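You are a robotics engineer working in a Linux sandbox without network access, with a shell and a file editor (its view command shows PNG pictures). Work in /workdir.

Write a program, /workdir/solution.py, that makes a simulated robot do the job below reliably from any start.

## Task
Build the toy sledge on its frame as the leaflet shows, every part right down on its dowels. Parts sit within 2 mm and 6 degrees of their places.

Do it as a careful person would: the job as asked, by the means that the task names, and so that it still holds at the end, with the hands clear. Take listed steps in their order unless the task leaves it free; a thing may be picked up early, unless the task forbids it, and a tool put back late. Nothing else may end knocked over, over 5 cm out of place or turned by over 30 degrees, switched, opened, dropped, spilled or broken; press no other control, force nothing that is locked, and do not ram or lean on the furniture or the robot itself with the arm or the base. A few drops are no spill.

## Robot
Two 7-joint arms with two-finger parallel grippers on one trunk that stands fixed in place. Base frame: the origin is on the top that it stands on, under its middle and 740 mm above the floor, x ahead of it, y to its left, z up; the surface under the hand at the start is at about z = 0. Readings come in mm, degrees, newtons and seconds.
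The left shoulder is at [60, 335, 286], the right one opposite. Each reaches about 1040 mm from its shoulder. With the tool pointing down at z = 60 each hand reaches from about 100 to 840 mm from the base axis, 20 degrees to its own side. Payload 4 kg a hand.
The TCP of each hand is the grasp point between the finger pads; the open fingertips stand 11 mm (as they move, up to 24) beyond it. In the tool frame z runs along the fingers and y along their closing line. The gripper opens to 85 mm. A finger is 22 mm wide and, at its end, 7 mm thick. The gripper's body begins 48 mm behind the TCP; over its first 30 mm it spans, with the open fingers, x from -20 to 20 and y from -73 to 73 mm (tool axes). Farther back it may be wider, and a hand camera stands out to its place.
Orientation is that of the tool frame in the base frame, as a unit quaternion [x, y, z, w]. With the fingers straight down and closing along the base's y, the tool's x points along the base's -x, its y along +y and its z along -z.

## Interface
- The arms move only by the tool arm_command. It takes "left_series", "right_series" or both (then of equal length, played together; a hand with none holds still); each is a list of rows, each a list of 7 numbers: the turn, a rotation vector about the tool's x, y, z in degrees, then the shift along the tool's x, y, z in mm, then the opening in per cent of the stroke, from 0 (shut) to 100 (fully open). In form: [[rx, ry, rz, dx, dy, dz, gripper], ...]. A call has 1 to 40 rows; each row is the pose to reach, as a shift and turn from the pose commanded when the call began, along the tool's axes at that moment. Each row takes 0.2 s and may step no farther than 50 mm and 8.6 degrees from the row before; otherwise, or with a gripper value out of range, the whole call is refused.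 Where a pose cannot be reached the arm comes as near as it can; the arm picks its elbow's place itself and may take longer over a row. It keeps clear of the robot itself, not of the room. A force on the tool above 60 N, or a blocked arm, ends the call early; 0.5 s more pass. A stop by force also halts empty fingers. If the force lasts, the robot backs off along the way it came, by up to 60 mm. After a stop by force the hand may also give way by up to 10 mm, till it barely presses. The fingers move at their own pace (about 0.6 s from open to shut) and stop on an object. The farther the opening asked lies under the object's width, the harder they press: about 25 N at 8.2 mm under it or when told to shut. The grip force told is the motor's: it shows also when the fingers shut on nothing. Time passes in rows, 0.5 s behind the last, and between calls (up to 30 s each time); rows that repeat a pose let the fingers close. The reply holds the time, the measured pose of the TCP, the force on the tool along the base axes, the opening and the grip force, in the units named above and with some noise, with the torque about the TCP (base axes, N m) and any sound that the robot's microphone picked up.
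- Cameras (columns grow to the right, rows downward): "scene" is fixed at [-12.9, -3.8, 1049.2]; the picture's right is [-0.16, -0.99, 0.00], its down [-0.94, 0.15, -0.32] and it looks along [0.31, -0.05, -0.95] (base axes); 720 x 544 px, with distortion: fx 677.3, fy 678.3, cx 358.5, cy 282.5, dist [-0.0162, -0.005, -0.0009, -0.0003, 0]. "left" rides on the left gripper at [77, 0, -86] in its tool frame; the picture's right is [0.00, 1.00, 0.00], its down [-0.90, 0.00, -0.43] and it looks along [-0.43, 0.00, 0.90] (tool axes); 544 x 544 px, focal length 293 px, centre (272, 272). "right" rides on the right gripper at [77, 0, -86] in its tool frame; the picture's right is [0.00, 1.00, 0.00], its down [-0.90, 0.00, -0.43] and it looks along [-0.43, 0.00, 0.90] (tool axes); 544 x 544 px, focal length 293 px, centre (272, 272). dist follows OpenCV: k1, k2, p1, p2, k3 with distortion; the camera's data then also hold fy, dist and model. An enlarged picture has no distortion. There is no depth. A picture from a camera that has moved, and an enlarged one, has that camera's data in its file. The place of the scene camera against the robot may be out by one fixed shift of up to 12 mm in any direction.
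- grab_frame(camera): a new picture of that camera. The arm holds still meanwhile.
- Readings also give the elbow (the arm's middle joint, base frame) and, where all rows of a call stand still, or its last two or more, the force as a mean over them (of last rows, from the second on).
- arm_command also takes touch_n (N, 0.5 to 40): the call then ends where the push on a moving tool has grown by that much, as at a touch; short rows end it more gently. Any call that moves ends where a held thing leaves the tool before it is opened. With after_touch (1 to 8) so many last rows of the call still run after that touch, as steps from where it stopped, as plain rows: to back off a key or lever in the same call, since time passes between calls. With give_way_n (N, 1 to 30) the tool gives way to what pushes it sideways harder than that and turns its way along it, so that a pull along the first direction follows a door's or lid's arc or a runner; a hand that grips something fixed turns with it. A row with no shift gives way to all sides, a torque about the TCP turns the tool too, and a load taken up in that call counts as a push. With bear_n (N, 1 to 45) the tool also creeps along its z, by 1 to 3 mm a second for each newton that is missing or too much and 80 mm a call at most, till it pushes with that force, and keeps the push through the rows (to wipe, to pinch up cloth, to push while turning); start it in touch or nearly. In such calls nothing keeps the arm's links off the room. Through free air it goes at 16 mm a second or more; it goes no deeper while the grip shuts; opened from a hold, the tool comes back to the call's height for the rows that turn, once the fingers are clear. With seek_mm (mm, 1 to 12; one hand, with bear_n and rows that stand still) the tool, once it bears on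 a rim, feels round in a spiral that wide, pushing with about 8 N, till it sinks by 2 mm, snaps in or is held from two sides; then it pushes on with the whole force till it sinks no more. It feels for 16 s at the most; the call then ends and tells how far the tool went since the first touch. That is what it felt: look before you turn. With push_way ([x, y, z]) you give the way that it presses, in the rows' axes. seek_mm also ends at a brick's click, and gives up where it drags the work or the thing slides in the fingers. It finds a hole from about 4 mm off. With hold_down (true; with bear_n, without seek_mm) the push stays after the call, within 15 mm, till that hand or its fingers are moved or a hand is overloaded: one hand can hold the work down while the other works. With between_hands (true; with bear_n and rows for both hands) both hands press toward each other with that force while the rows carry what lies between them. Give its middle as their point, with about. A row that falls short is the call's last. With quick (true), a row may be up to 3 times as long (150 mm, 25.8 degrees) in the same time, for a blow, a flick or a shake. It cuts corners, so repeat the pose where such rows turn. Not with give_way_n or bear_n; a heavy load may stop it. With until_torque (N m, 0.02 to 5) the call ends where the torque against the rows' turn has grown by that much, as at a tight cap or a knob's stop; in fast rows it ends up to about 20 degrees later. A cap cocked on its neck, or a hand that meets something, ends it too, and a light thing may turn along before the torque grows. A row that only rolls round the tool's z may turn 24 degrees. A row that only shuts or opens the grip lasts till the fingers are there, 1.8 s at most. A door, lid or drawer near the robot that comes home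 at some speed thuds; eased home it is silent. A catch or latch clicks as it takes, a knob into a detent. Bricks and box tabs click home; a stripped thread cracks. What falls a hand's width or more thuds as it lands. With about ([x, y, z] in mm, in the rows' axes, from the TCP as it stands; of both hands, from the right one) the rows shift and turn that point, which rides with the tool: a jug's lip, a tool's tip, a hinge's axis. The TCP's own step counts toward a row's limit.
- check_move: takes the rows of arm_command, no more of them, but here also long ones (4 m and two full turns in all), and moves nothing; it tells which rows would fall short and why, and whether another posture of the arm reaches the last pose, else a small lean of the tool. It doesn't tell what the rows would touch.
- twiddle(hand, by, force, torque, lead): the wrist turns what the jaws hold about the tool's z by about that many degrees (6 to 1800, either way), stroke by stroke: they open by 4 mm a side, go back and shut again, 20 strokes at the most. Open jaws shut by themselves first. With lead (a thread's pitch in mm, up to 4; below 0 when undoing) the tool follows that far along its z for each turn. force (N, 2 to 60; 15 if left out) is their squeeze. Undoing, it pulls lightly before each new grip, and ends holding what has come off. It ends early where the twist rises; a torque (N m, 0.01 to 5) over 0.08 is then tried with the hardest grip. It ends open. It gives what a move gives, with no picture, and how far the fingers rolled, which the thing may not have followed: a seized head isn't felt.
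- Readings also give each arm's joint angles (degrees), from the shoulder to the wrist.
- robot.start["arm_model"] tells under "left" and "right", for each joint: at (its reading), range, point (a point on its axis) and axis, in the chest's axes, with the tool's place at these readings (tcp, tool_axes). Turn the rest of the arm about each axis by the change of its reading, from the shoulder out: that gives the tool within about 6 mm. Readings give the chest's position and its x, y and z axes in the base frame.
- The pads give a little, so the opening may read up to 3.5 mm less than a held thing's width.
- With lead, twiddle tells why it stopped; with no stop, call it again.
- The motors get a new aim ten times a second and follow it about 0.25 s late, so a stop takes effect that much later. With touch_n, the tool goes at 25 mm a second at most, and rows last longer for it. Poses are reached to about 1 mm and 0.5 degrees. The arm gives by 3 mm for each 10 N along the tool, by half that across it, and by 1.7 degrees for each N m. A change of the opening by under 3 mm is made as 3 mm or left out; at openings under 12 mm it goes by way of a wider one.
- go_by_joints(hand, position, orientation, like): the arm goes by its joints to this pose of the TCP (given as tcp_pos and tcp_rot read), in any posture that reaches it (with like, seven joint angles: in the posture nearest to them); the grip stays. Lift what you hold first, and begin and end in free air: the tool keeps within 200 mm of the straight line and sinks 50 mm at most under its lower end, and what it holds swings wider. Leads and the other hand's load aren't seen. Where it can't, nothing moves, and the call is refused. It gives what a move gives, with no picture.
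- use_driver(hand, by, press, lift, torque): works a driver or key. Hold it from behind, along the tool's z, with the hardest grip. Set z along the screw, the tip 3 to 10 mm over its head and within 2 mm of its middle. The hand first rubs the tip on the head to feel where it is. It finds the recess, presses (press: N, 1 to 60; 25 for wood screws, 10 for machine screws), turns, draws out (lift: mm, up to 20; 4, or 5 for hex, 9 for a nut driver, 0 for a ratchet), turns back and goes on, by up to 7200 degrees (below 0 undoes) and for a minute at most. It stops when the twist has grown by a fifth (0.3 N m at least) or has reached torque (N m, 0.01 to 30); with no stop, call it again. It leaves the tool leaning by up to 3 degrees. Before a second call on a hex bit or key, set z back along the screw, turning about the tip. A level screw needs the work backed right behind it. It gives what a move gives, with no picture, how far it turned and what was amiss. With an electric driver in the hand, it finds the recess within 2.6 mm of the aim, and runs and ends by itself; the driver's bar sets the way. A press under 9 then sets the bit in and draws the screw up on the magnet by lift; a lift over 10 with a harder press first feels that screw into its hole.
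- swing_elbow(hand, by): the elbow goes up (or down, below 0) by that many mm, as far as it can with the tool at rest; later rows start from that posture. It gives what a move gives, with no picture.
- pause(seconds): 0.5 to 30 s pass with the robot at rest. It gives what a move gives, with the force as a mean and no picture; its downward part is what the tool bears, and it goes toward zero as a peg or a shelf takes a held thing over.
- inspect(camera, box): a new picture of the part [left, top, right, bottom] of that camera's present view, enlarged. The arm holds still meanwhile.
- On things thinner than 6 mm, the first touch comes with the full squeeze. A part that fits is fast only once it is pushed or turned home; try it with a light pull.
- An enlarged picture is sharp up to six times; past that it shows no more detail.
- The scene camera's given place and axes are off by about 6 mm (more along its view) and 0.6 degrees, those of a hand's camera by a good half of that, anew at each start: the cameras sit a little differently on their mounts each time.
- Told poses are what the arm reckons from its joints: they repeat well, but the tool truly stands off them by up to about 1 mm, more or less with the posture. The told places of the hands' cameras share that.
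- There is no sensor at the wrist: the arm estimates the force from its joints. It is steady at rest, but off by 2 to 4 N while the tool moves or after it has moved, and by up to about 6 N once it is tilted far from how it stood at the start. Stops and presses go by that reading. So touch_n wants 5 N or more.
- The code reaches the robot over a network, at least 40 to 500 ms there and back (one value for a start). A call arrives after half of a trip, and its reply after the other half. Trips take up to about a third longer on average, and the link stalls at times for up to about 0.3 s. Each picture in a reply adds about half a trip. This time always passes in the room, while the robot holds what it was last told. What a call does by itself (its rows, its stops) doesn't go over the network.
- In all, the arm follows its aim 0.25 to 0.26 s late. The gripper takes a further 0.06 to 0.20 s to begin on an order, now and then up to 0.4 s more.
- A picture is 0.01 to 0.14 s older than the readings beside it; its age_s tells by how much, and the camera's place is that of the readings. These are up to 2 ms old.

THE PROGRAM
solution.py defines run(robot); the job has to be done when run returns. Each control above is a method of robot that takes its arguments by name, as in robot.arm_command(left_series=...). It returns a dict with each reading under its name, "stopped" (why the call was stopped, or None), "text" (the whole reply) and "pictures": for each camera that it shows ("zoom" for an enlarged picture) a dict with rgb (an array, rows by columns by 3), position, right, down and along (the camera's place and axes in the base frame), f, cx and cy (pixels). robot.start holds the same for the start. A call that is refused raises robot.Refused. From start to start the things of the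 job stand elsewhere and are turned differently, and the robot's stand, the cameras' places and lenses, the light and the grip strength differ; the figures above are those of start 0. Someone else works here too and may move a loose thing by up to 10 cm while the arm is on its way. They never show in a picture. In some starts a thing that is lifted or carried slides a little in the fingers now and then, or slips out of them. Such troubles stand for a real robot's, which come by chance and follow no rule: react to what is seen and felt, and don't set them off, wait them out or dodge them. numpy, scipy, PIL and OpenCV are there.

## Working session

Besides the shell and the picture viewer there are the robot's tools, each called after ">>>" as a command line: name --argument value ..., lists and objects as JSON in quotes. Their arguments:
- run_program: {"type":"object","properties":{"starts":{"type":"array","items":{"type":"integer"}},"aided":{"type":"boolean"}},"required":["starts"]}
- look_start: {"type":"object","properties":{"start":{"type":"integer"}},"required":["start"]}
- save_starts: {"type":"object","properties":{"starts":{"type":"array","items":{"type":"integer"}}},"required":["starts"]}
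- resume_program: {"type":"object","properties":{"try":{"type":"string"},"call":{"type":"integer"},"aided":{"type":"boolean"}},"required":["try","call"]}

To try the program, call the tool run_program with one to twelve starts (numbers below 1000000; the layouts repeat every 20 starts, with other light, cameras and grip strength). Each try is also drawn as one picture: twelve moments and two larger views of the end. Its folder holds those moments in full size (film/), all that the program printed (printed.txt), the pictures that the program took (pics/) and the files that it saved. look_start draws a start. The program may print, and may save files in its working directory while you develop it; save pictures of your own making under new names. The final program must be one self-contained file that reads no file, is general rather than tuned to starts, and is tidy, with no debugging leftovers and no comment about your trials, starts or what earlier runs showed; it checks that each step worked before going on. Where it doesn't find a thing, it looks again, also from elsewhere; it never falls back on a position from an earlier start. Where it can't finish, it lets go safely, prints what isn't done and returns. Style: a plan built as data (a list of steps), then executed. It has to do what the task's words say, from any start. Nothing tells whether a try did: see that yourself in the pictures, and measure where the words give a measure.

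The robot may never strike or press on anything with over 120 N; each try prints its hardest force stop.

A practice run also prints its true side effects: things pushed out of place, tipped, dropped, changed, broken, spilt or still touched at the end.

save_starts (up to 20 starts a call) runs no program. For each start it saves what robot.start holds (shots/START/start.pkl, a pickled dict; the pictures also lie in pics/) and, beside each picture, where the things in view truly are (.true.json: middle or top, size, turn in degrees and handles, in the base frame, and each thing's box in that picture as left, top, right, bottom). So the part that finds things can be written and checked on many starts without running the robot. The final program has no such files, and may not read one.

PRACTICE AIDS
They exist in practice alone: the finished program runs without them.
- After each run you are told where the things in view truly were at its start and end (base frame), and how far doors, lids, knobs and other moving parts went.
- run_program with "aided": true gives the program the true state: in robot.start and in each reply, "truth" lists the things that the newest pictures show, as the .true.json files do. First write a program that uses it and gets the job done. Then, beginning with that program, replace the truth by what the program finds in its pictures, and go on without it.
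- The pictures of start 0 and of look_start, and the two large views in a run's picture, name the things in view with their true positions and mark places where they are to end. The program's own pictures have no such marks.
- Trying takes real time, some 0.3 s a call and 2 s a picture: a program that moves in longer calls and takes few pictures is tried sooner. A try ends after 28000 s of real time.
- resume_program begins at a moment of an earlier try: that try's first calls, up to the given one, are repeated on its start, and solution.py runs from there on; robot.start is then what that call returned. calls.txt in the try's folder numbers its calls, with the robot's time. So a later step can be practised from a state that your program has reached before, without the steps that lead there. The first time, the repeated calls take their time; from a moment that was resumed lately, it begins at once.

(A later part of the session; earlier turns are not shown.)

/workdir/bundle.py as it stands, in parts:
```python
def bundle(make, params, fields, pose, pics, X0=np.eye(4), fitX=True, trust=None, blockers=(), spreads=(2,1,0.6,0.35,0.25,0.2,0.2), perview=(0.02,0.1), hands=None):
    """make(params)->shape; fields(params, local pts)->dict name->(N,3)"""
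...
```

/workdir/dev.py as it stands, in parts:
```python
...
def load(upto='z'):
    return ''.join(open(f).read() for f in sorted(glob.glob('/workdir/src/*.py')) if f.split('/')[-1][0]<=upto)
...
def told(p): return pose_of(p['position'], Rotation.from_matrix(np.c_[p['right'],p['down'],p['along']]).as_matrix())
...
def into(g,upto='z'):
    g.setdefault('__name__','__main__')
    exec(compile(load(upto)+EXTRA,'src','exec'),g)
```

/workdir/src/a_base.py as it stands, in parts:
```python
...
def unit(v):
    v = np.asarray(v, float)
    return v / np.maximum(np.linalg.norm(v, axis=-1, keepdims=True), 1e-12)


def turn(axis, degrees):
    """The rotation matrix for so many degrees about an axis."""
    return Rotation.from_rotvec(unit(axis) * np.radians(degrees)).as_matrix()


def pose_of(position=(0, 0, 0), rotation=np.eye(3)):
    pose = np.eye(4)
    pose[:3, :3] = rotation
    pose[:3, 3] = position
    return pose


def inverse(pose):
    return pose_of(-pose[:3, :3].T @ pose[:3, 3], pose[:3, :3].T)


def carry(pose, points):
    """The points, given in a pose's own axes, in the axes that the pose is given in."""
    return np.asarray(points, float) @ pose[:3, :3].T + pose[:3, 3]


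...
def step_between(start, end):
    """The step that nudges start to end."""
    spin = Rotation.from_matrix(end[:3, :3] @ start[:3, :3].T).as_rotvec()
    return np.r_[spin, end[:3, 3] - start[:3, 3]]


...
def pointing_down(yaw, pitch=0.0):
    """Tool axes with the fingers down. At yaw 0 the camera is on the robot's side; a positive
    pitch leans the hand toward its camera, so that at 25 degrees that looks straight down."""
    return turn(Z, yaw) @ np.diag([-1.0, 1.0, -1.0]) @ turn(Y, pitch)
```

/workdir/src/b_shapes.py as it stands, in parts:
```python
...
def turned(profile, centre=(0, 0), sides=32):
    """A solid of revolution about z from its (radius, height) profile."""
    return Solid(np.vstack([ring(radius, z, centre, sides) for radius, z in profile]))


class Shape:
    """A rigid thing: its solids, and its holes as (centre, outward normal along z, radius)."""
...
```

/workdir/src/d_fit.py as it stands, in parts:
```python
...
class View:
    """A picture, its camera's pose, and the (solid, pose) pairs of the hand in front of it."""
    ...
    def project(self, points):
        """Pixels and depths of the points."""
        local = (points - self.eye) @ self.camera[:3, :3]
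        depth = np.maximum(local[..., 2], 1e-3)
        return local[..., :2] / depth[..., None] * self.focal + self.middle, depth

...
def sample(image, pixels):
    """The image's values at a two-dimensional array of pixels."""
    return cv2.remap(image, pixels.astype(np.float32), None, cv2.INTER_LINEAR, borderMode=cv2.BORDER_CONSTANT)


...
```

View /workdir/tmp/a.png

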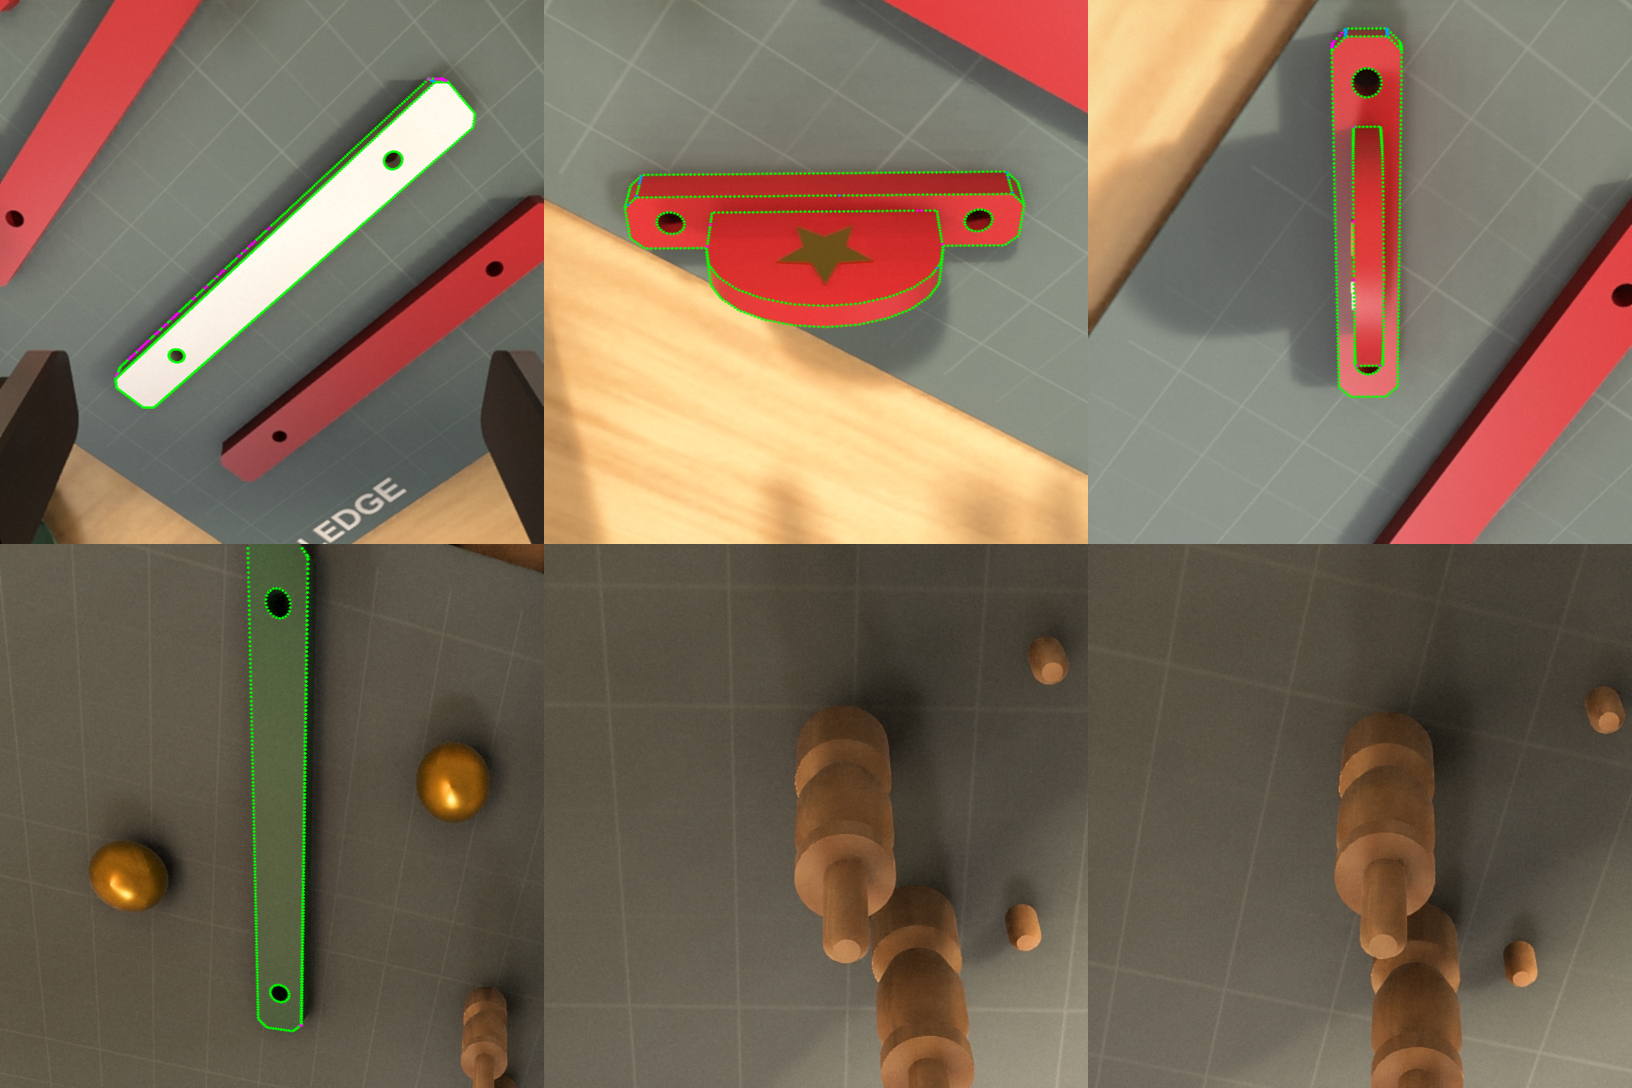

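```bash
cd /workdir; cat > src/f_kin.py <<'EOF'

# ----------------------------------------------------------------------------------------------
# Arm kinematics, many poses at a time
# ----------------------------------------------------------------------------------------------

class Kinematics:
    """An arm's forward and inverse kinematics, for postures with the elbow up."""

    MARGINS = np.array([12, 12, 12, 4, 15, 8, 12])  # kept from the joints' ends

    def __init__(self, model, chest):
        self.at = np.array(model["at"], float)
        self.low, self.high = np.array(model["range"], float).T
        self.axes = unit(model["axis"])
        self.points = np.array(model["point"]) + chest
        axes = Rotation.from_matrix(np.array(model["tool_axes"]).T).as_matrix()
        self.tool = pose_of(np.array(model["tcp"]) + chest, axes)
        self.base = self.points[0] * [1, 1, 0]
        self.crosses = np.array([np.cross(axis, -np.eye(3)) for axis in self.axes])

    def forward(self, joints):
        """For rows of joint angles: the tool's poses, and the joints' points and axes."""
        change = np.radians(np.atleast_2d(joints) - self.at)
        rotation = np.tile(np.eye(3), (len(change), 1, 1))
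        shift = np.zeros((len(change), 3))
        points, axes = [], []
        for point, axis, cross, angle in zip(self.points, self.axes, self.crosses, change.T[..., None, None]):
            points.append(rotation @ point + shift)
            axes.append(rotation @ axis)
            rotation = rotation @ (np.eye(3) + np.sin(angle) * cross + (1 - np.cos(angle)) * cross @ cross)
            shift = points[-1] - rotation @ point
        poses = np.tile(np.eye(4), (len(change), 1, 1))
        poses[:, :3, :3] = rotation @ self.tool[:3, :3]
        poses[:, :3, 3] = rotation @ self.tool[:3, 3] + shift
        return poses, np.stack(points, axis=1), np.stack(axes, axis=1)

    def follow(self, targets, joints, weights=np.ones(7), rounds=12):
        """The joint angles near the given ones that reach the targets, and which of them do."""
        joints = np.array(joints, float)
        for _ in range(rounds):
            poses, points, axes = self.forward(joints)
            spins = Rotation.from_matrix(targets[:, :3, :3] @ poses[:, :3, :3].transpose(0, 2, 1)).as_rotvec()
            errors = np.c_[spins * 200, targets[:, :3, 3] - poses[:, :3, 3]]
            if np.abs(errors).max() < 0.1:
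                break
            columns = np.concatenate([axes * 200, np.cross(axes, poses[:, None, :3, 3] - points)], axis=2)
            weighted = columns * weights[:, None]
            normal = columns.transpose(0, 2, 1) @ weighted + 16 * np.eye(6)
            steps = np.degrees((weighted @ np.linalg.solve(normal, errors[..., None]))[..., 0])
            joints += steps / np.maximum(1, np.abs(steps).max(axis=1, keepdims=True) / 25)
        return joints, np.abs(errors).max(axis=1) < 1.0

    def within_range(self, joints, share=1.0):
        margins = share * self.MARGINS
        return ((joints > self.low + margins) & (joints < self.high - margins)).all(axis=-1)

    def solve(self, targets, swivel=0.0):
        """Joint angles for the targets with the third joint at the swivel, and which are good."""
        targets = np.array(targets).reshape(-1, 4, 4)
        seeds = np.tile([0.0, 25.0, swivel, 100.0, 0.0, 55.0, 0.0], (len(targets), 1))
        wrist_length = np.linalg.norm(self.tool[:3, 3] - self.points[5])
        wrists = targets[:, :3, 3] - wrist_length * targets[:, :3, 2]
        for _ in range(10):
            _, points, axes = self.forward(seeds)
            errors = wrists - points[:, 5]
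            columns = np.cross(axes, points[:, 5:6] - points)[:, [0, 1, 3]]
            normal = columns.transpose(0, 2, 1) @ columns + 400 * np.eye(3)
            steps = np.degrees((columns @ np.linalg.solve(normal, errors[..., None]))[..., 0])
            seeds[:, [0, 1, 3]] += np.clip(steps, -30, 30)
        for joint, column in ((4, 2), (5, 2), (6, 0)):
            poses, _, axes = self.forward(seeds)
            axis, have, want = axes[:, joint], poses[:, :3, column], targets[:, :3, column]
            along = (axis * have).sum(axis=1) * (axis * want).sum(axis=1)
            sine = (axis * np.cross(have, want)).sum(axis=1)
            seeds[:, joint] += np.degrees(np.arctan2(sine, (have * want).sum(axis=1) - along))
        joints, reached = self.follow(targets, seeds, np.array([1, 1, 0, 1, 1, 1, 1.0]))
        joints = (joints + 180) % 360 - 180
        return joints, reached & self.within_range(joints)

EOF
cat > exp.py <<'EOF'
import pickle,time
np.set_printoptions(precision=2,suppress=True,linewidth=200)
def run(robot):
    st={'r':robot.start}; log=[]
    K={h:Kinematics(robot.start['arm_model'][h],np.array(robot.start['chest position'])) for h in('left','right')}
    def cur(h): r=st['r']; return pose_of(r[h+'_tcp_pos'],Rotation.from_quat(r[h+'_tcp_rot']).as_matrix())
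    def go(h,T):
        q,ok=K[h].solve([T]); t0=st['r']['t']; t=time.time()
        if not ok[0]: print('no ik',q); return False
        try: st['r']=robot.go_by_joints(hand=h,position=T[:3,3].tolist(),orientation=Rotation.from_matrix(T[:3,:3]).as_quat().tolist(),like=q[0].tolist())
        except robot.Refused as e: print('refused',e); return False
        r=st['r']; e=step_between(T,cur(h)); print(h,'q',q[0].round(0),'got',r[h+'_joint angles'],'err',np.degrees(e[:3]),e[3:],'dt',round(r['t']-t0,1),round(time.time()-t,1),r['stopped'])
        return True
    def rows(h,rs,**k):
        st['r']=robot.arm_command(**{h+'_series':rs},**k); return st['r']
    def lookT(target,dist,R): return pose_of(np.array(target)-R@np.array([-0.43,0,0.903])*dist-R@np.array([77,0,-86.]),R)
    def zoom(hand,P,size,tag):
        r=st['r']; T=cur(hand); R=T[:3,:3]; c=carry(T,[77,0,-86.])
        v=R.T@(np.array(P)-c); z=v@[-0.43,0,0.903]; x=v[1]/z*292.6+272; y=v@[-0.903,0,-0.43]/z*292.6+272
        h=min(271,max(45,size/2/z*292.6))
        x=np.clip(x,h,544-h); y=np.clip(y,h,544-h)
        q=robot.inspect(camera=hand,box=[int(x-h),int(y-h),int(x+h),int(y+h)])
        log.append(dict(tag=tag,hand=hand,pic=q['pictures']['zoom'],move={k:v for k,v in r.items() if k not in('pictures',)}))
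    go('left',pose_of([400,300,280],pointing_down(90))); print(st['r']['text'][:300], list(st['r'])[:4])
    go('right',pose_of([400,-330,280],pointing_down(-90)))
    F=[414,-23,55]
    for yaw,pit,d in [(-90,0,250),(0,0,230),(-180,0,230),(-180,25,230),(-90,25,230),(-270,0,230)]:
        if go('right',lookT(F,d,pointing_down(yaw,pit))): zoom('right',F,200,'frame')
    go('right',pose_of([400,-100,170],pointing_down(-90)))
    for d in [(0,0,0),(.3,0,0),(.3,0,0),(.3,0,0),(-.3,0,0),(-.3,0,0),(-1,0,0),(0,.3,0),(0,.3,0),(0,-.5,0),(0,-.5,0),(0,0,5),(0,0,5),(0,0,-5),(0,0,20),(0,0,0),(0,0,-20),(10,0,0),(-10,0,0)]:
        a=cur('right'); t=time.time(); r=rows('right',[[0,0,0,*d,100]]); print(d,(inverse(a)@cur('right'))[:3,3],r['right_joint angles'][2],r['right_ft_force'],round(time.time()-t,1))
    go('right',pose_of([400,-300,230],pointing_down(-90)))
    S=[306,-307,40]
    for yaw,pit,d in [(-180,-45,170),(-135,-45,170),(-135,-20,190),(-90,-50,170)]:
        if go('right',lookT(S,d,pointing_down(yaw,pit))): zoom('right',S,80,'post')
    go('right',pose_of([400,-300,230],pointing_down(-90)))
    S=[427,-327,18]
    for yaw,pit,d in [(-90,-45,170),(-135,-45,170),(-135,0,190)]:
        if go('right',lookT(S,d,pointing_down(yaw,pit))): zoom('right',S,50,'knob')
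    go('right',pose_of([400,-300,230],pointing_down(-90)))
    for yaw in (0,-90):
        go('right',pose_of([380,-130,200],pointing_down(yaw)))
        go('left',lookT([380,-130,290],330,pointing_down(-90+360,-55)))
        for g in (100,25):
            rows('right',[[0,0,0,0,0,0,g]]); zoom('left',[380,-130,290],330,'hand')
    go('left',pose_of([400,300,280],pointing_down(90)))
    for g in (100,50,25,8):
        r=rows('right',[[0,0,0,0,0,0,g]]); print(g,r['right_gripper_width']); zoom('right',cur('right')[:3,3],1000,'fingers')
    pickle.dump(log,open('log.pkl','wb'))
EOF
cat src/*.py exp.py > solution.py
```

```text
(no output)
```

>>> run_program --starts '[0]' --aided true

```text
start 0: the program ran to its end; ended at 149 s after 72 calls; force stops 0; side effects: none; picture: runs/005_start0/film.png
truly, at the start (base frame, mm): deck slat middle [337.0, 236.0, 14.0], turned -90.0 degrees; deck slat middle [279.0, 236.0, 14.0], turned -90.0 degrees; deck slat middle [422.0, 233.0, 14.0], turned -84.0 degrees; turned post middle [206.0, -238.0, 39.0], turned -18.0 degrees; turned post middle [306.0, -307.0, 39.0], turned 6.0 degrees; turned post middle [204.0, -406.0, 39.0], turned 139.0 degrees; turned post middle [293.0, -273.0, 39.0], turned 59.0 degrees; side rail middle [521.0, -294.0, 14.0], turned 78.0 degrees; side rail middle [382.0, -354.0, 14.0], turned 95.0 degrees; back rest middle [489.0, 201.0, 30.0], turned -54.0 degrees; glitter knob middle [333.0, -378.0, 19.0], turned 146.0 degrees; glitter knob middle [427.0, -327.0, 19.0], turned -172.0 degrees; sledge frame middle [414.0, -36.0, 45.0], turned -90.0 degrees; sledge kit board middle [364.0, -34.0, 9.0], turned -90.0 degrees; sledge leaflet middle [663.0, -51.0, 133.0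], turned -89.0 degrees; red velvet cloth middle [348.0, -556.0, 20.0], its own corners [[416.0, -607.0, 2.0], [376.0, -515.0, 0.0], [349.0, -445.0, 0.0], [281.0, -546.0, 2.0]], 17% lying open
truly, at the end (base frame, mm): deck slat middle [337.0, 236.0, 14.0], turned -90.0 degrees; deck slat middle [279.0, 236.0, 14.0], turned -90.0 degrees; deck slat middle [422.0, 233.0, 14.0], turned -84.0 degrees; turned post middle [206.0, -238.0, 39.0], turned -18.0 degrees; turned post middle [306.0, -307.0, 39.0], turned 6.0 degrees; turned post middle [204.0, -406.0, 39.0], turned 139.0 degrees; turned post middle [293.0, -273.0, 39.0], turned 59.0 degrees; side rail middle [521.0, -294.0, 14.0], turned 78.0 degrees; side rail middle [382.0, -354.0, 14.0], turned 95.0 degrees; back rest middle [489.0, 201.0, 30.0], turned -54.0 degrees; glitter knob middle [333.0, -378.0, 19.0], turned 146.0 degrees; glitter knob middle [427.0, -327.0, 19.0], turned -172.0 degrees; sledge frame middle [420.0, -37.0, 49.0], turned -89.0 degrees; sledge kit board middle [364.0, -34.0, 9.0], turned -90.0 degrees; sledge leaflet middle [663.0, -51.0, 133.0], turned -89.0 degrees; green t-shirt middle [383.0, 503.0, 32.0], its own corners (two of the hem, then the upper outer ends) [[378.0, 582.0, 1.0], [387.0, 510.0, 1.0], [285.0, 454.0, 1.0], [460.0, 558.0, 1.0]], the middle of its top edge [361.0, 419.0, 5.0], 20% lying open
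.2, 0.6, -0.2] 1.0
(0, 0, 0) [ 0.1  0.2 -0.3] -2.9 [1.3, 0.6, -0.1] 1.3
(0, 0, -20) [  0.04   0.   -20.  ] -3.1 [0.8, 0.2, -0.2] 1.3
(10, 0, 0) [ 9.8  -0.38 -0.6 ] -3.3 [0.8, -0.5, 0.9] 1.2
(-10, 0, 0) [-9.6  -0.31  0.81] -1.7 [1.5, -0.5, -0.5] 1.0
right q [  5.  10.   0. 111.  -0.  59.  85.] got [4.1, 9.7, -0.8, 111.1, 0.1, 59.1, 85.1] err [ 0.   -0.16  0.08] [ 0.  -0.1  0.2] dt 2.4 4.2 None
right q [ 2. 49.  0. 93. -2. 82. -1.] got [2.7, 49.4, 0.3, 93.3, -1.8, 82.2, -1.4] err [-0.17 -0.08  0.19] [0.22 0.2  0.01] dt 5.1 7.5 None
right q [ 26.  47.   0. 100.  14.  77.  11.] got [25.2, 47.0, -0.6, 99.7, 14.1, 77.0, 10.5] err [ 0.25  0.02 -0.16] [0.19 0.09 0.21] dt 2.1 3.0 None
right q [ 19.  26.   0. 119.  11.  54.  18.] got [18.0, 25.7, -1.6, 118.8, 11.3, 54.2, 17.3] err [ 0.01 -0.17  0.03] [-0.32  0.18 -0.5 ] dt 2.1 2.7 None
right q [ 51.  45.   0. 117.  32.  65.  12.] got [50.3, 44.8, -1.3, 116.8, 32.4, 65.4, 12.0] err [0.13 0.22 0.08] [-0.1   0.09  0.32] dt 2.5 3.0 None
right q [  5.  10.   0. 111.  -0.  59.  85.] got [2.8, 9.9, -2.4, 110.9, 0.6, 59.3, 84.2] err [-0.08  0.08 -0.32] [ 0.3 -0.2  0.2] dt 4.7 8.5 None
right q [ 36.  48.   0. 105.  40.  64.  24.] got [35.8, 47.8, -0.1, 105.4, 39.8, 63.5, 23.9] err [ 0.21 -0.14 -0.12] [ 0.4   0.32 -0.09] dt 3.8 5.3 None
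right q [19. 59.  0. 75. 18. 88. 19.] got [18.8, 58.2, 0.3, 75.8, 17.9, 87.5, 18.6] err [ 0.25 -0.26 -0.13] [-0.4  -0.    0.11] dt 2.4 3.3 None
right q [  1.  26.   0. 118.  -0.  37.  44.] got [0.7, 25.8, 0.0, 117.5, -0.1, 36.9, 44.3] err [0.11 0.04 0.03] [-0.02 -0.12 -0.17] dt 3.6 4.3 None
right q [  5.  10.   0. 111.  -0.  59.  85.] got [2.8, 9.6, -2.3, 111.2, 0.3, 58.8, 84.7] err [ 0.08 -0.24 -0.08] [0.2 0.2 0.2] dt 3.1 4.1 None
right q [ 32.  16.   0. 108.  -0.  55. 148.] got [31.9, 16.5, 0.0, 108.4, 0.1, 55.1, 147.8] err [-0.11  0.   -0.23] [-0.3  0.1 -0.3] dt 4.1 5.1 None
left q [ -1.   7.   0. 115. -59.  73. -62.] got [0.4, 7.2, 1.5, 114.9, -59.0, 73.0, -61.9] err [ 0.09 -0.4  -0.07] [-0.1  -0.18 -0.23] dt 8.2 12.5 None
right q [ 32.  16.   0. 108.  -0.  55.  58.] got [33.3, 16.6, 1.9, 108.2, -0.7, 55.4, 59.1] err [-0.08  0.24  0.16] [ 0.2  0.  -0.2] dt 5.6 9.1 None
left q [ -1.   7.   0. 115. -59.  73. -62.] got [0.5, 7.2, 1.5, 114.9, -59.0, 73.0, -61.9] err [ 0.2  -0.37 -0.18] [-0.1  -0.18 -0.23] dt 0.8 2.4 None
left q [  5.   7.   0. 105.   0.  69.  85.] got [2.0, 6.9, -2.9, 104.4, 0.2, 69.0, 85.0] err [-0.08  0.24  0.  ] [0.  0.2 0. ] dt 8.5 12.8 None
100 85.2
50 42.5
25 21.6
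8 7.2
```

```bash
cd /workdir; head -c 6500 runs/005_start0/printed.txt
```

```text
left q [  5.   7.   0. 105.   0.  69.  85.] got [2.6, 6.8, -2.5, 104.5, 0.3, 68.9, 84.8] err [0.   0.16 0.  ] [0.1 0.1 0.2] dt 3.7 5.6 None
t: 3.7
left_tcp_pos: [400.1, 300.1, 280.2]
left_tcp_rot: [0.707, -0.707, -0.001, 0.001]
left_ft_force: [3.9, -0.6, 0.0]
left_moment: [-0.04, 0.59, -0.19]
left_gripper_width: 85.2
left_grasp_force: 0.0
left_joint angles: [2.6, 6.8, -2.5, 104.5, 0.3, 68.9, 84.8]
left_elbow: [110.0, 333.0, 704.0]
right ['stopped', 'text', 't', 'left_tcp_pos']
right q [ -0.   6.   0. 105.  -0.  69.  90.] got [-3.0, 6.5, -3.3, 104.8, 0.6, 68.6, 89.4] err [-0.24 -0.08 -0.08] [0.3 0.3 0.1] dt 4.2 6.1 None
right q [43. 30.  0. 88. -0. 62. 47.] got [42.7, 30.2, -1.5, 87.5, 1.1, 62.5, 45.4] err [-0.32 -0.16 -0.08] [-0.3   0.3  -0.65] dt 3.0 5.4 None
right q [ 43.  27.   0.  97.  -0.  56. 137.] got [41.4, 27.0, -1.7, 96.8, 0.8, 56.1, 136.5] err [ 0.11 -0.11 -0.23] [0.1  0.2  0.21] dt 5.7 6.5 None
right q [ 39.  31.   0.  90.  -0.  59. -39.] got [39.4, 30.7, 0.6, 90.1, -0.5, 59.1, -38.6] err [ 0.23  0.   -0.11] [ 0.1   0.1  -0.29] dt 9.9 14.7 None
right q [ 58.  20.   0. 116.  37.  36. -87.] got [58.0, 20.0, 0.2, 115.8, 36.9, 36.3, -86.4] err [-0.14  0.04  0.09] [-0.02  0.2   0.36] dt 3.5 5.6 None
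right q [ 22.  22.   0. 113. -36.  41.  95.] got [21.9, 22.1, 0.1, 112.6, -36.6, 41.5, 95.3] err [0.24 0.04 0.18] [-0.3  -0.32 -0.24] dt 10.1 12.6 None
right q [  39.   27.    0.   96.   -0.   56. -129.] got [40.6, 27.2, 2.7, 96.3, -1.3, 56.6, -127.3] err [-0.16 -0.    0.16] [-0.3  -0.1   0.11] dt 12.4 14.8 None
right q [ 34.  23.   0. 105.  -0.  52.  56.] got [32.0, 22.9, -2.7, 105.3, 1.5, 51.8, 54.7] err [-0.16 -0.    0.08] [-0.3  0.2 -0.2] dt 10.2 14.0 None
(0, 0, 0) [0. 0. 0.] -2.7 [0.9, -1.4, 0.4] 2.3
(0.3, 0, 0) [0. 0. 0.] -2.7 [1.0, -1.3, 0.5] 1.6
(0.3, 0, 0) [0. 0. 0.] -2.7 [0.9, -1.3, 0.3] 1.1
(0.3, 0, 0) [1.1 0.4 0.3] -2.7 [0.7, -1.1, 0.7] 1.1
(-0.3, 0, 0) [-0.2 -0.   0.1] -2.7 [0.7, -1.2, 0.7] 1.1
(-0.3, 0, 0) [-0.9 -0.4 -0.3] -2.7 [0.7, -1.7, 0.3] 1.5
(-1, 0, 0) [-1.3 -0.3  0.1] -2.7 [0.7, -1.5, 0.3] 1.3
(0, 0.3, 0) [ 0.5  1.4 -0.3] -2.7 [0.7, -1.7, 0.3] 1.9
(0, 0.3, 0) [ 0.  -0.5 -0. ] -2.7 [0.6, -2.0, 0.0] 1.2
(0, -0.5, 0) [ 0.1  0.  -0. ] -2.7 [0.5, -1.9, 0.0] 1.2
(0, -0.5, 0) [-0.1 -0.   0.1] -2.7 [0.5, -2.1, 0.0] 1.1
(0, 0, 5) [-0.18 -0.7   5.  ] -2.8 [0.3, -1.5, -0.4] 0.9
(0, 0, 5) [0.61 0.6  4.9 ] -2.8 [-0.1, -1.1, -0.3] 1.1
(0, 0, -5) [-0.51 -0.49 -5.  ] -2.8 [-0.1, -1.5, 1.0] 1.8
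(0, 0, 20) [-0.04 -0.2  20.2 ] -2.9 [1.2, 0.6, -0.2] 1.0
(0, 0, 0) [ 0.1  0.2 -0.3] -2.9 [1.3, 0.6, -0.1] 1.3
(0, 0, -20) [  0.04   0.   -20.  ] -3.1 [0.8, 0.2, -0.2] 1.3
(10, 0, 0) [ 9.8  -0.38 -0.6 ] -3.3 [0.8, -0.5, 0.9] 1.2
(-10, 0, 0) [-9.6  -0.31  0.81] -1.7 [1.5, -0.5, -0.5] 1.0
right q [  5.  10.   0. 111.  -0.  59.  85.] got [4.1, 9.7, -0.8, 111.1, 0.1, 59.1, 85.1] err [ 0.   -0.16  0.08] [ 0.  -0.1  0.2] dt 2.4 4.2 None
right q [ 2. 49.  0. 93. -2. 82. -1.] got [2.7, 49.4, 0.3, 93.3, -1.8, 82.2, -1.4] err [-0.17 -0.08  0.19] [0.22 0.2  0.01] dt 5.1 7.5 None
right q [ 26.  47.   0. 100.  14.  77.  11.] got [25.2, 47.0, -0.6, 99.7, 14.1, 77.0, 10.5] err [ 0.25  0.02 -0.16] [0.19 0.09 0.21] dt 2.1 3.0 None
right q [ 19.  26.   0. 119.  11.  54.  18.] got [18.0, 25.7, -1.6, 118.8, 11.3, 54.2, 17.3] err [ 0.01 -0.17  0.03] [-0.32  0.18 -0.5 ] dt 2.1 2.7 None
right q [ 51.  45.   0. 117.  32.  65.  12.] got [50.3, 44.8, -1.3, 116.8, 32.4, 65.4, 12.0] err [0.13 0.22 0.08] [-0.1   0.09  0.32] dt 2.5 3.0 None
right q [  5.  10.   0. 111.  -0.  59.  85.] got [2.8, 9.9, -2.4, 110.9, 0.6, 59.3, 84.2] err [-0.08  0.08 -0.32] [ 0.3 -0.2  0.2] dt 4.7 8.5 None
right q [ 36.  48.   0. 105.  40.  64.  24.] got [35.8, 47.8, -0.1, 105.4, 39.8, 63.5, 23.9] err [ 0.21 -0.14 -0.12] [ 0.4   0.32 -0.09] dt 3.8 5.3 None
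right q [19. 59.  0. 75. 18. 88. 19.] got [18.8, 58.2, 0.3, 75.8, 17.9, 87.5, 18.6] err [ 0.25 -0.26 -0.13] [-0.4  -0.    0.11] dt 2.4 3.3 None
right q [  1.  26.   0. 118.  -0.  37.  44.] got [0.7, 25.8, 0.0, 117.5, -0.1, 36.9, 44.3] err [0.11 0.04 0.03] [-0.02 -0.12 -0.17] dt 3.6 4.3 None
right q [  5.  10.   0. 111.  -0.  59.  85.] got [2.8, 9.6, -2.3, 111.2, 0.3, 58.8, 84.7] err [ 0.08 -0.24 -0.08] [0.2 0.2 0.2] dt 3.1 4.1 None
right q [ 32.  16.   0. 108.  -0.  55. 148.] got [31.9, 16.5, 0.0, 108.4, 0.1, 55.1, 147.8] err [-0.11  0.   -0.23] [-0.3  0.1 -0.3] dt 4.1 5.1 None
left q [ -1.   7.   0. 115. -59.  73. -62.] got [0.4, 7.2, 1.5, 114.9, -59.0, 73.0, -61.9] err [ 0.09 -0.4  -0.07] [-0.1  -0.18 -0.23] dt 8.2 12.5 None
right q [ 32.  16.   0. 108.  -0.  55.  58.] got [33.3, 16.6, 1.9, 108.2, -0.7, 55.4, 59.1] err [-0.08  0.24  0.16] [ 0.2  0.  -0.2] dt 5.6 9.1 None
left q [ -1.   7.   0. 115. -59.  73. -62.] got [0.5, 7.2, 1.5, 114.9, -59.0, 73.0, -61.9] err [ 0.2  -0.37 -0.18] [-0.1  -0.18 -0.23] dt 0.8 2.4 None
left q [  5.   7.   0. 105.   0.  69.  85.] got [2.0, 6.9, -2.9, 104.4, 0.2, 69.0, 85.0] err [-0.08  0.24  0.  ] [0.  0.2 0. ] dt 8.5 12.8 None
100 85.2
50 42.5
25 21.6
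8 7.2
```

```bash
cd /workdir; python3 -c "
import cv2, numpy as np, pickle
L=pickle.load(open('runs/005_start0/log.pkl','rb'))
print([(i,l['tag'],[t['centre'] for t in l['move'].get('truth',{}).get('things',[]) if 'frame' in t['name']] if isinstance(l['move'].get('truth'),dict) else [t['centre'] for t in l['move'].get('truth',[]) if 'frame' in t['name']]) for i,l in enumerate(L)])
ims=[l['pic']['rgb'][:,:,::-1] for l in L]
a=[cv2.resize(ims[i],(400,400)) for i in (6,9,10,11,13,14,15,16,17,18,19,20)]
cv2.imwrite('tmp/a.png',np.vstack([np.hstack(a[i:i+4]) for i in (0,4,8)]))
"; ls runs/005_start0/film
```

```text
[(0, 'frame', [[414.0, -36.0, 45.0]]), (1, 'frame', [[414.0, -36.0, 45.0]]), (2, 'frame', [[414.0, -36.0, 45.0]]), (3, 'frame', [[414.0, -36.0, 45.0]]), (4, 'frame', [[414.0, -36.0, 45.0]]), (5, 'frame', [[414.0, -36.0, 45.0]]), (6, 'post', [[414.0, -36.0, 45.0]]), (7, 'post', [[414.0, -36.0, 45.0]]), (8, 'post', [[414.0, -36.0, 45.0]]), (9, 'post', [[414.0, -36.0, 45.0]]), (10, 'knob', [[414.0, -36.0, 45.0]]), (11, 'knob', [[420.0, -37.0, 49.0]]), (12, 'knob', [[420.0, -37.0, 49.0]]), (13, 'hand', [[420.0, -37.0, 49.0]]), (14, 'hand', [[420.0, -37.0, 49.0]]), (15, 'hand', [[420.0, -37.0, 49.0]]), (16, 'hand', [[420.0, -37.0, 49.0]]), (17, 'fingers', [[420.0, -37.0, 49.0]]), (18, 'fingers', [[420.0, -37.0, 49.0]]), (19, 'fingers', [[420.0, -37.0, 49.0]]), (20, 'fingers', [[420.0, -37.0, 49.0]])]
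00_0s.png
01_17s.png
02_27s.png
03_52s.png
04_69s.png
05_74s.png
06_86s.png
07_93s.png
08_107s.png
09_123s.png
10_131s.png
11_149s.png
```

View /workdir/tmp/a.png

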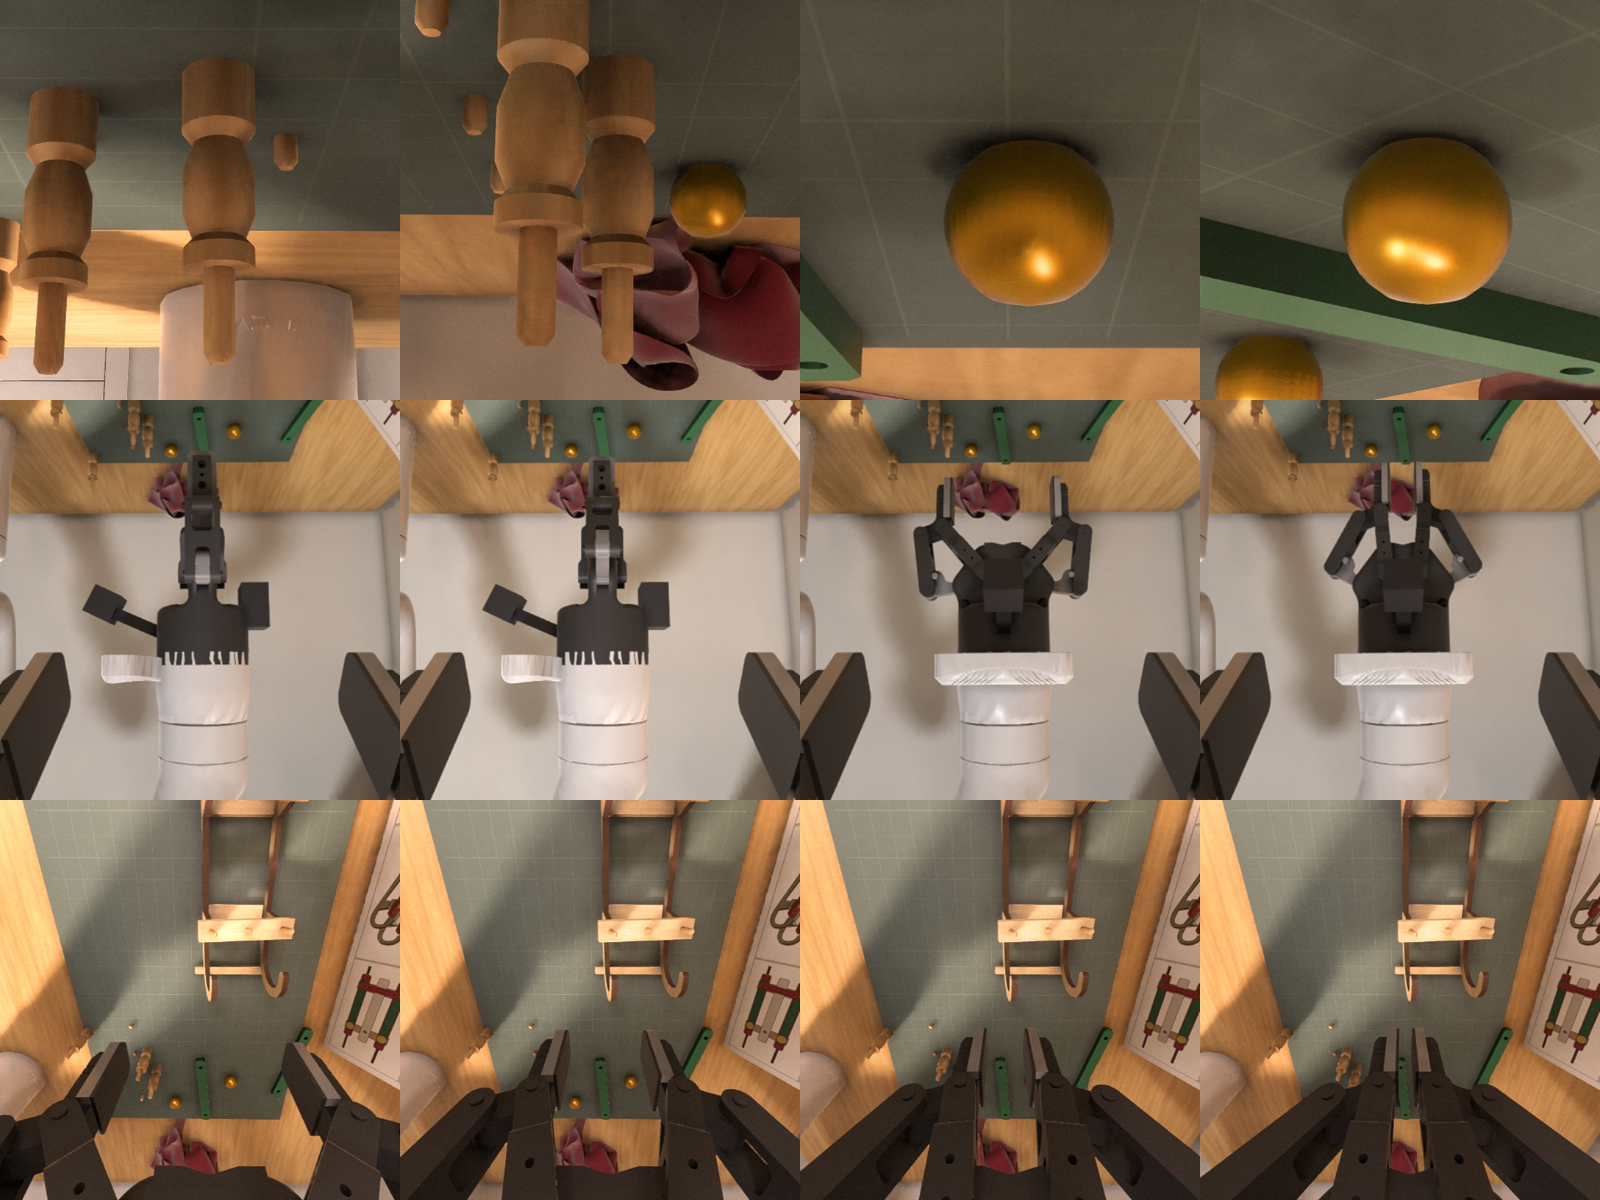

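View /workdir/runs/005_start0/film.png

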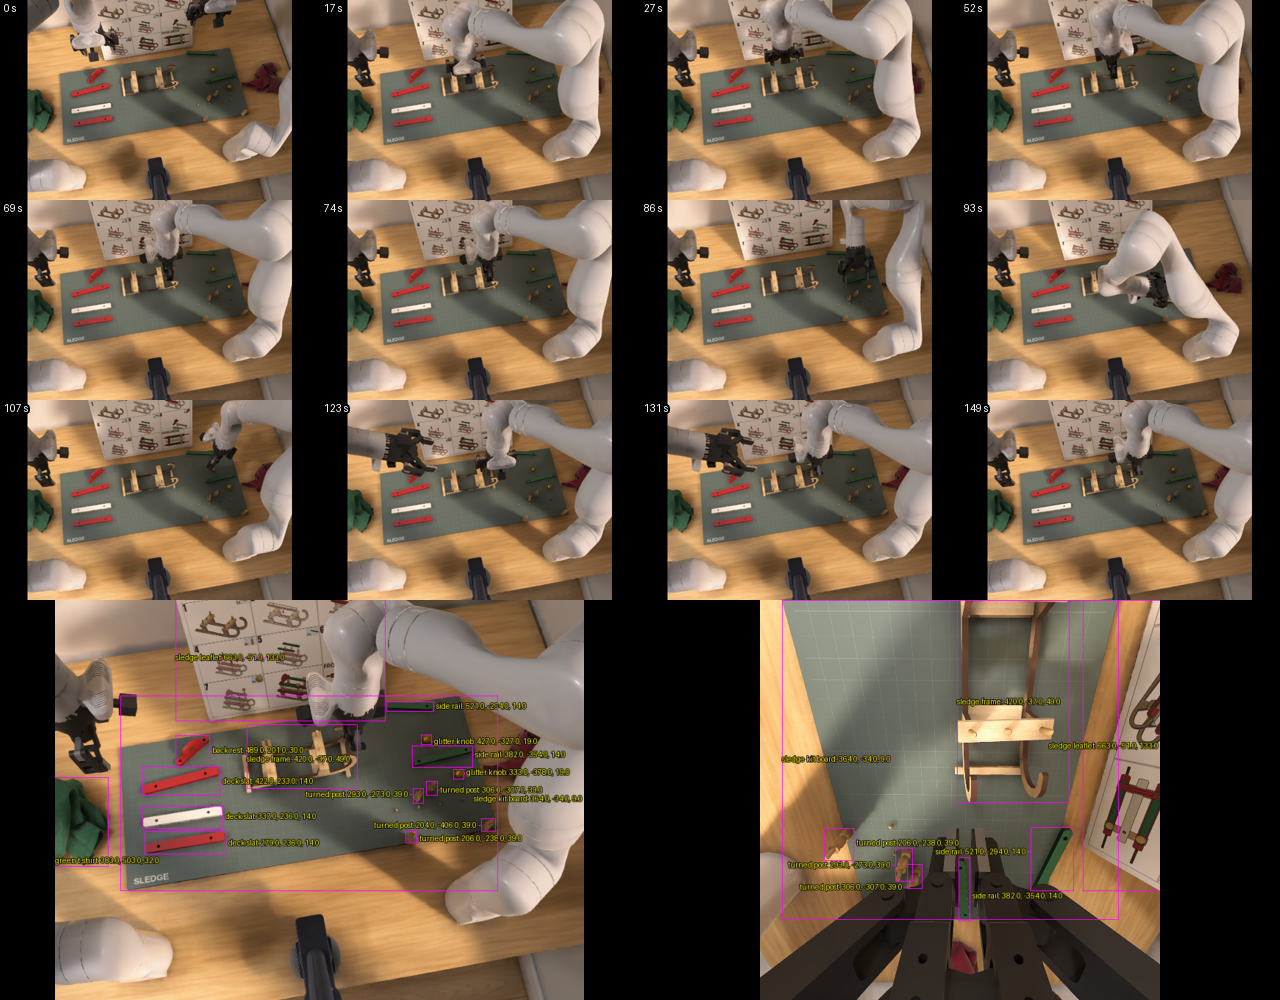

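```bash
cd /workdir; cat > t1.py <<'EOF'
import dev,pickle; dev.into(globals()); exec(open('bundle.py').read())
L=pickle.load(open('runs/005_start0/log.pkl','rb')); Xl=pickle.load(open('tmp/Xl.pkl','rb'))
def frame(p):
    s=[]
    for x in (-56,56):
        s.append(box((x-10,x+10),(-48,48),(-12,0)))
        for y,h in ((-36,20),(0,9),(36,20)): s.append(turned([(3,0),(3,h-1.8),(1.8,h)],(x,y)))
    return Shape(s,spacing=1.0)
p,pose,Xr,views=bundle(frame,{},lambda p,P:{},pose_of([414,-23,58],turn(Z,-90)),[l['pic'] for l in L[:6]],spreads=(4,3,2,1,0.6,0.35,0.25,0.2,0.2))
pickle.dump(Xr,open('tmp/Xr.pkl','wb'))
def cur(r,h): return pose_of(r[h+'_tcp_pos'],Rotation.from_quat(r[h+'_tcp_rot']).as_matrix())
def plane(view,T,u,v,ur,vr,s,step):
    U,V=np.meshgrid(np.arange(*ur,1/s),np.arange(*vr,1/s))
    P=carry(T,U[...,None]*u+V[...,None]*v); im=sample(view.rgb[:,:,::-1].copy(),view.project(P)[0])
    im=(255*(im/255.)**0.7).astype(np.uint8)
    for a in range(ur[0],ur[1],step):
        cv2.line(im,(int((a-ur[0])*s),0),(int((a-ur[0])*s),2000),(0,160,0),1); cv2.putText(im,str(a),(int((a-ur[0])*s)+1,10),0,0.35,(255,0,0),1)
    for a in range(vr[0],vr[1],step):
        cv2.line(im,(0,int((a-vr[0])*s)),(2000,int((a-vr[0])*s)),(0,160,0),1); cv2.putText(im,str(a),(0,int((a-vr[0])*s)-1),0,0.35,(255,0,0),1)
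    return im
ims=[]
for i,u in ((14,X),(15,Y),(16,Y)):
    v=View(L[i]['pic'],told(L[i]['pic'])@Xl); T=cur(L[i]['move'],'right'); print(carry(inverse(T),v.eye))
    ims.append(plane(v,T,u,Z,(-100,120),(-220,40),2.4,20))
top=np.hstack(ims); ims=[]
for i in (6,7,9):
    v=View(L[i]['pic'],told(L[i]['pic'])@Xr); c=np.array([306,-307,9.]); d=unit((v.eye-c)*[1,1,0]); 
    ims.append(plane(v,pose_of(c),np.cross(Z,d),Z,(-15,15),(-5,65),9,5))
v=View(L[10]['pic'],told(L[10]['pic'])@Xr); c=np.array([427,-327,9.]); d=unit((v.eye-c)*[1,1,0]); ims.append(plane(v,pose_of(c),np.cross(Z,d),Z,(-20,20),(-25,45),9,5))
bot=np.hstack(ims); bot=np.pad(bot,((0,0),(0,top.shape[1]-bot.shape[1]),(0,0)))
cv2.imwrite('tmp/a.png',np.vstack([top,bot]))
EOF
time python3 t1.py
```

```text
{}
pose [414.44 -24.81  56.03] [  0.07  -0.04 -90.04] X [-2.75 -2.2   1.81] [ 0.26 -0.2  -0.17] sdX [0.19 0.13 0.25] [0.02 0.04 0.12]
D [0.01 0.01 0.01 0.07 0.06 0.16]
[   2.84  329.45 -150.62]
[ 329.56   -1.62 -150.32]
[ 329.56   -1.73 -150.72]
real	0m8.757s
user	0m10.400s
sys	0m0.355s
```

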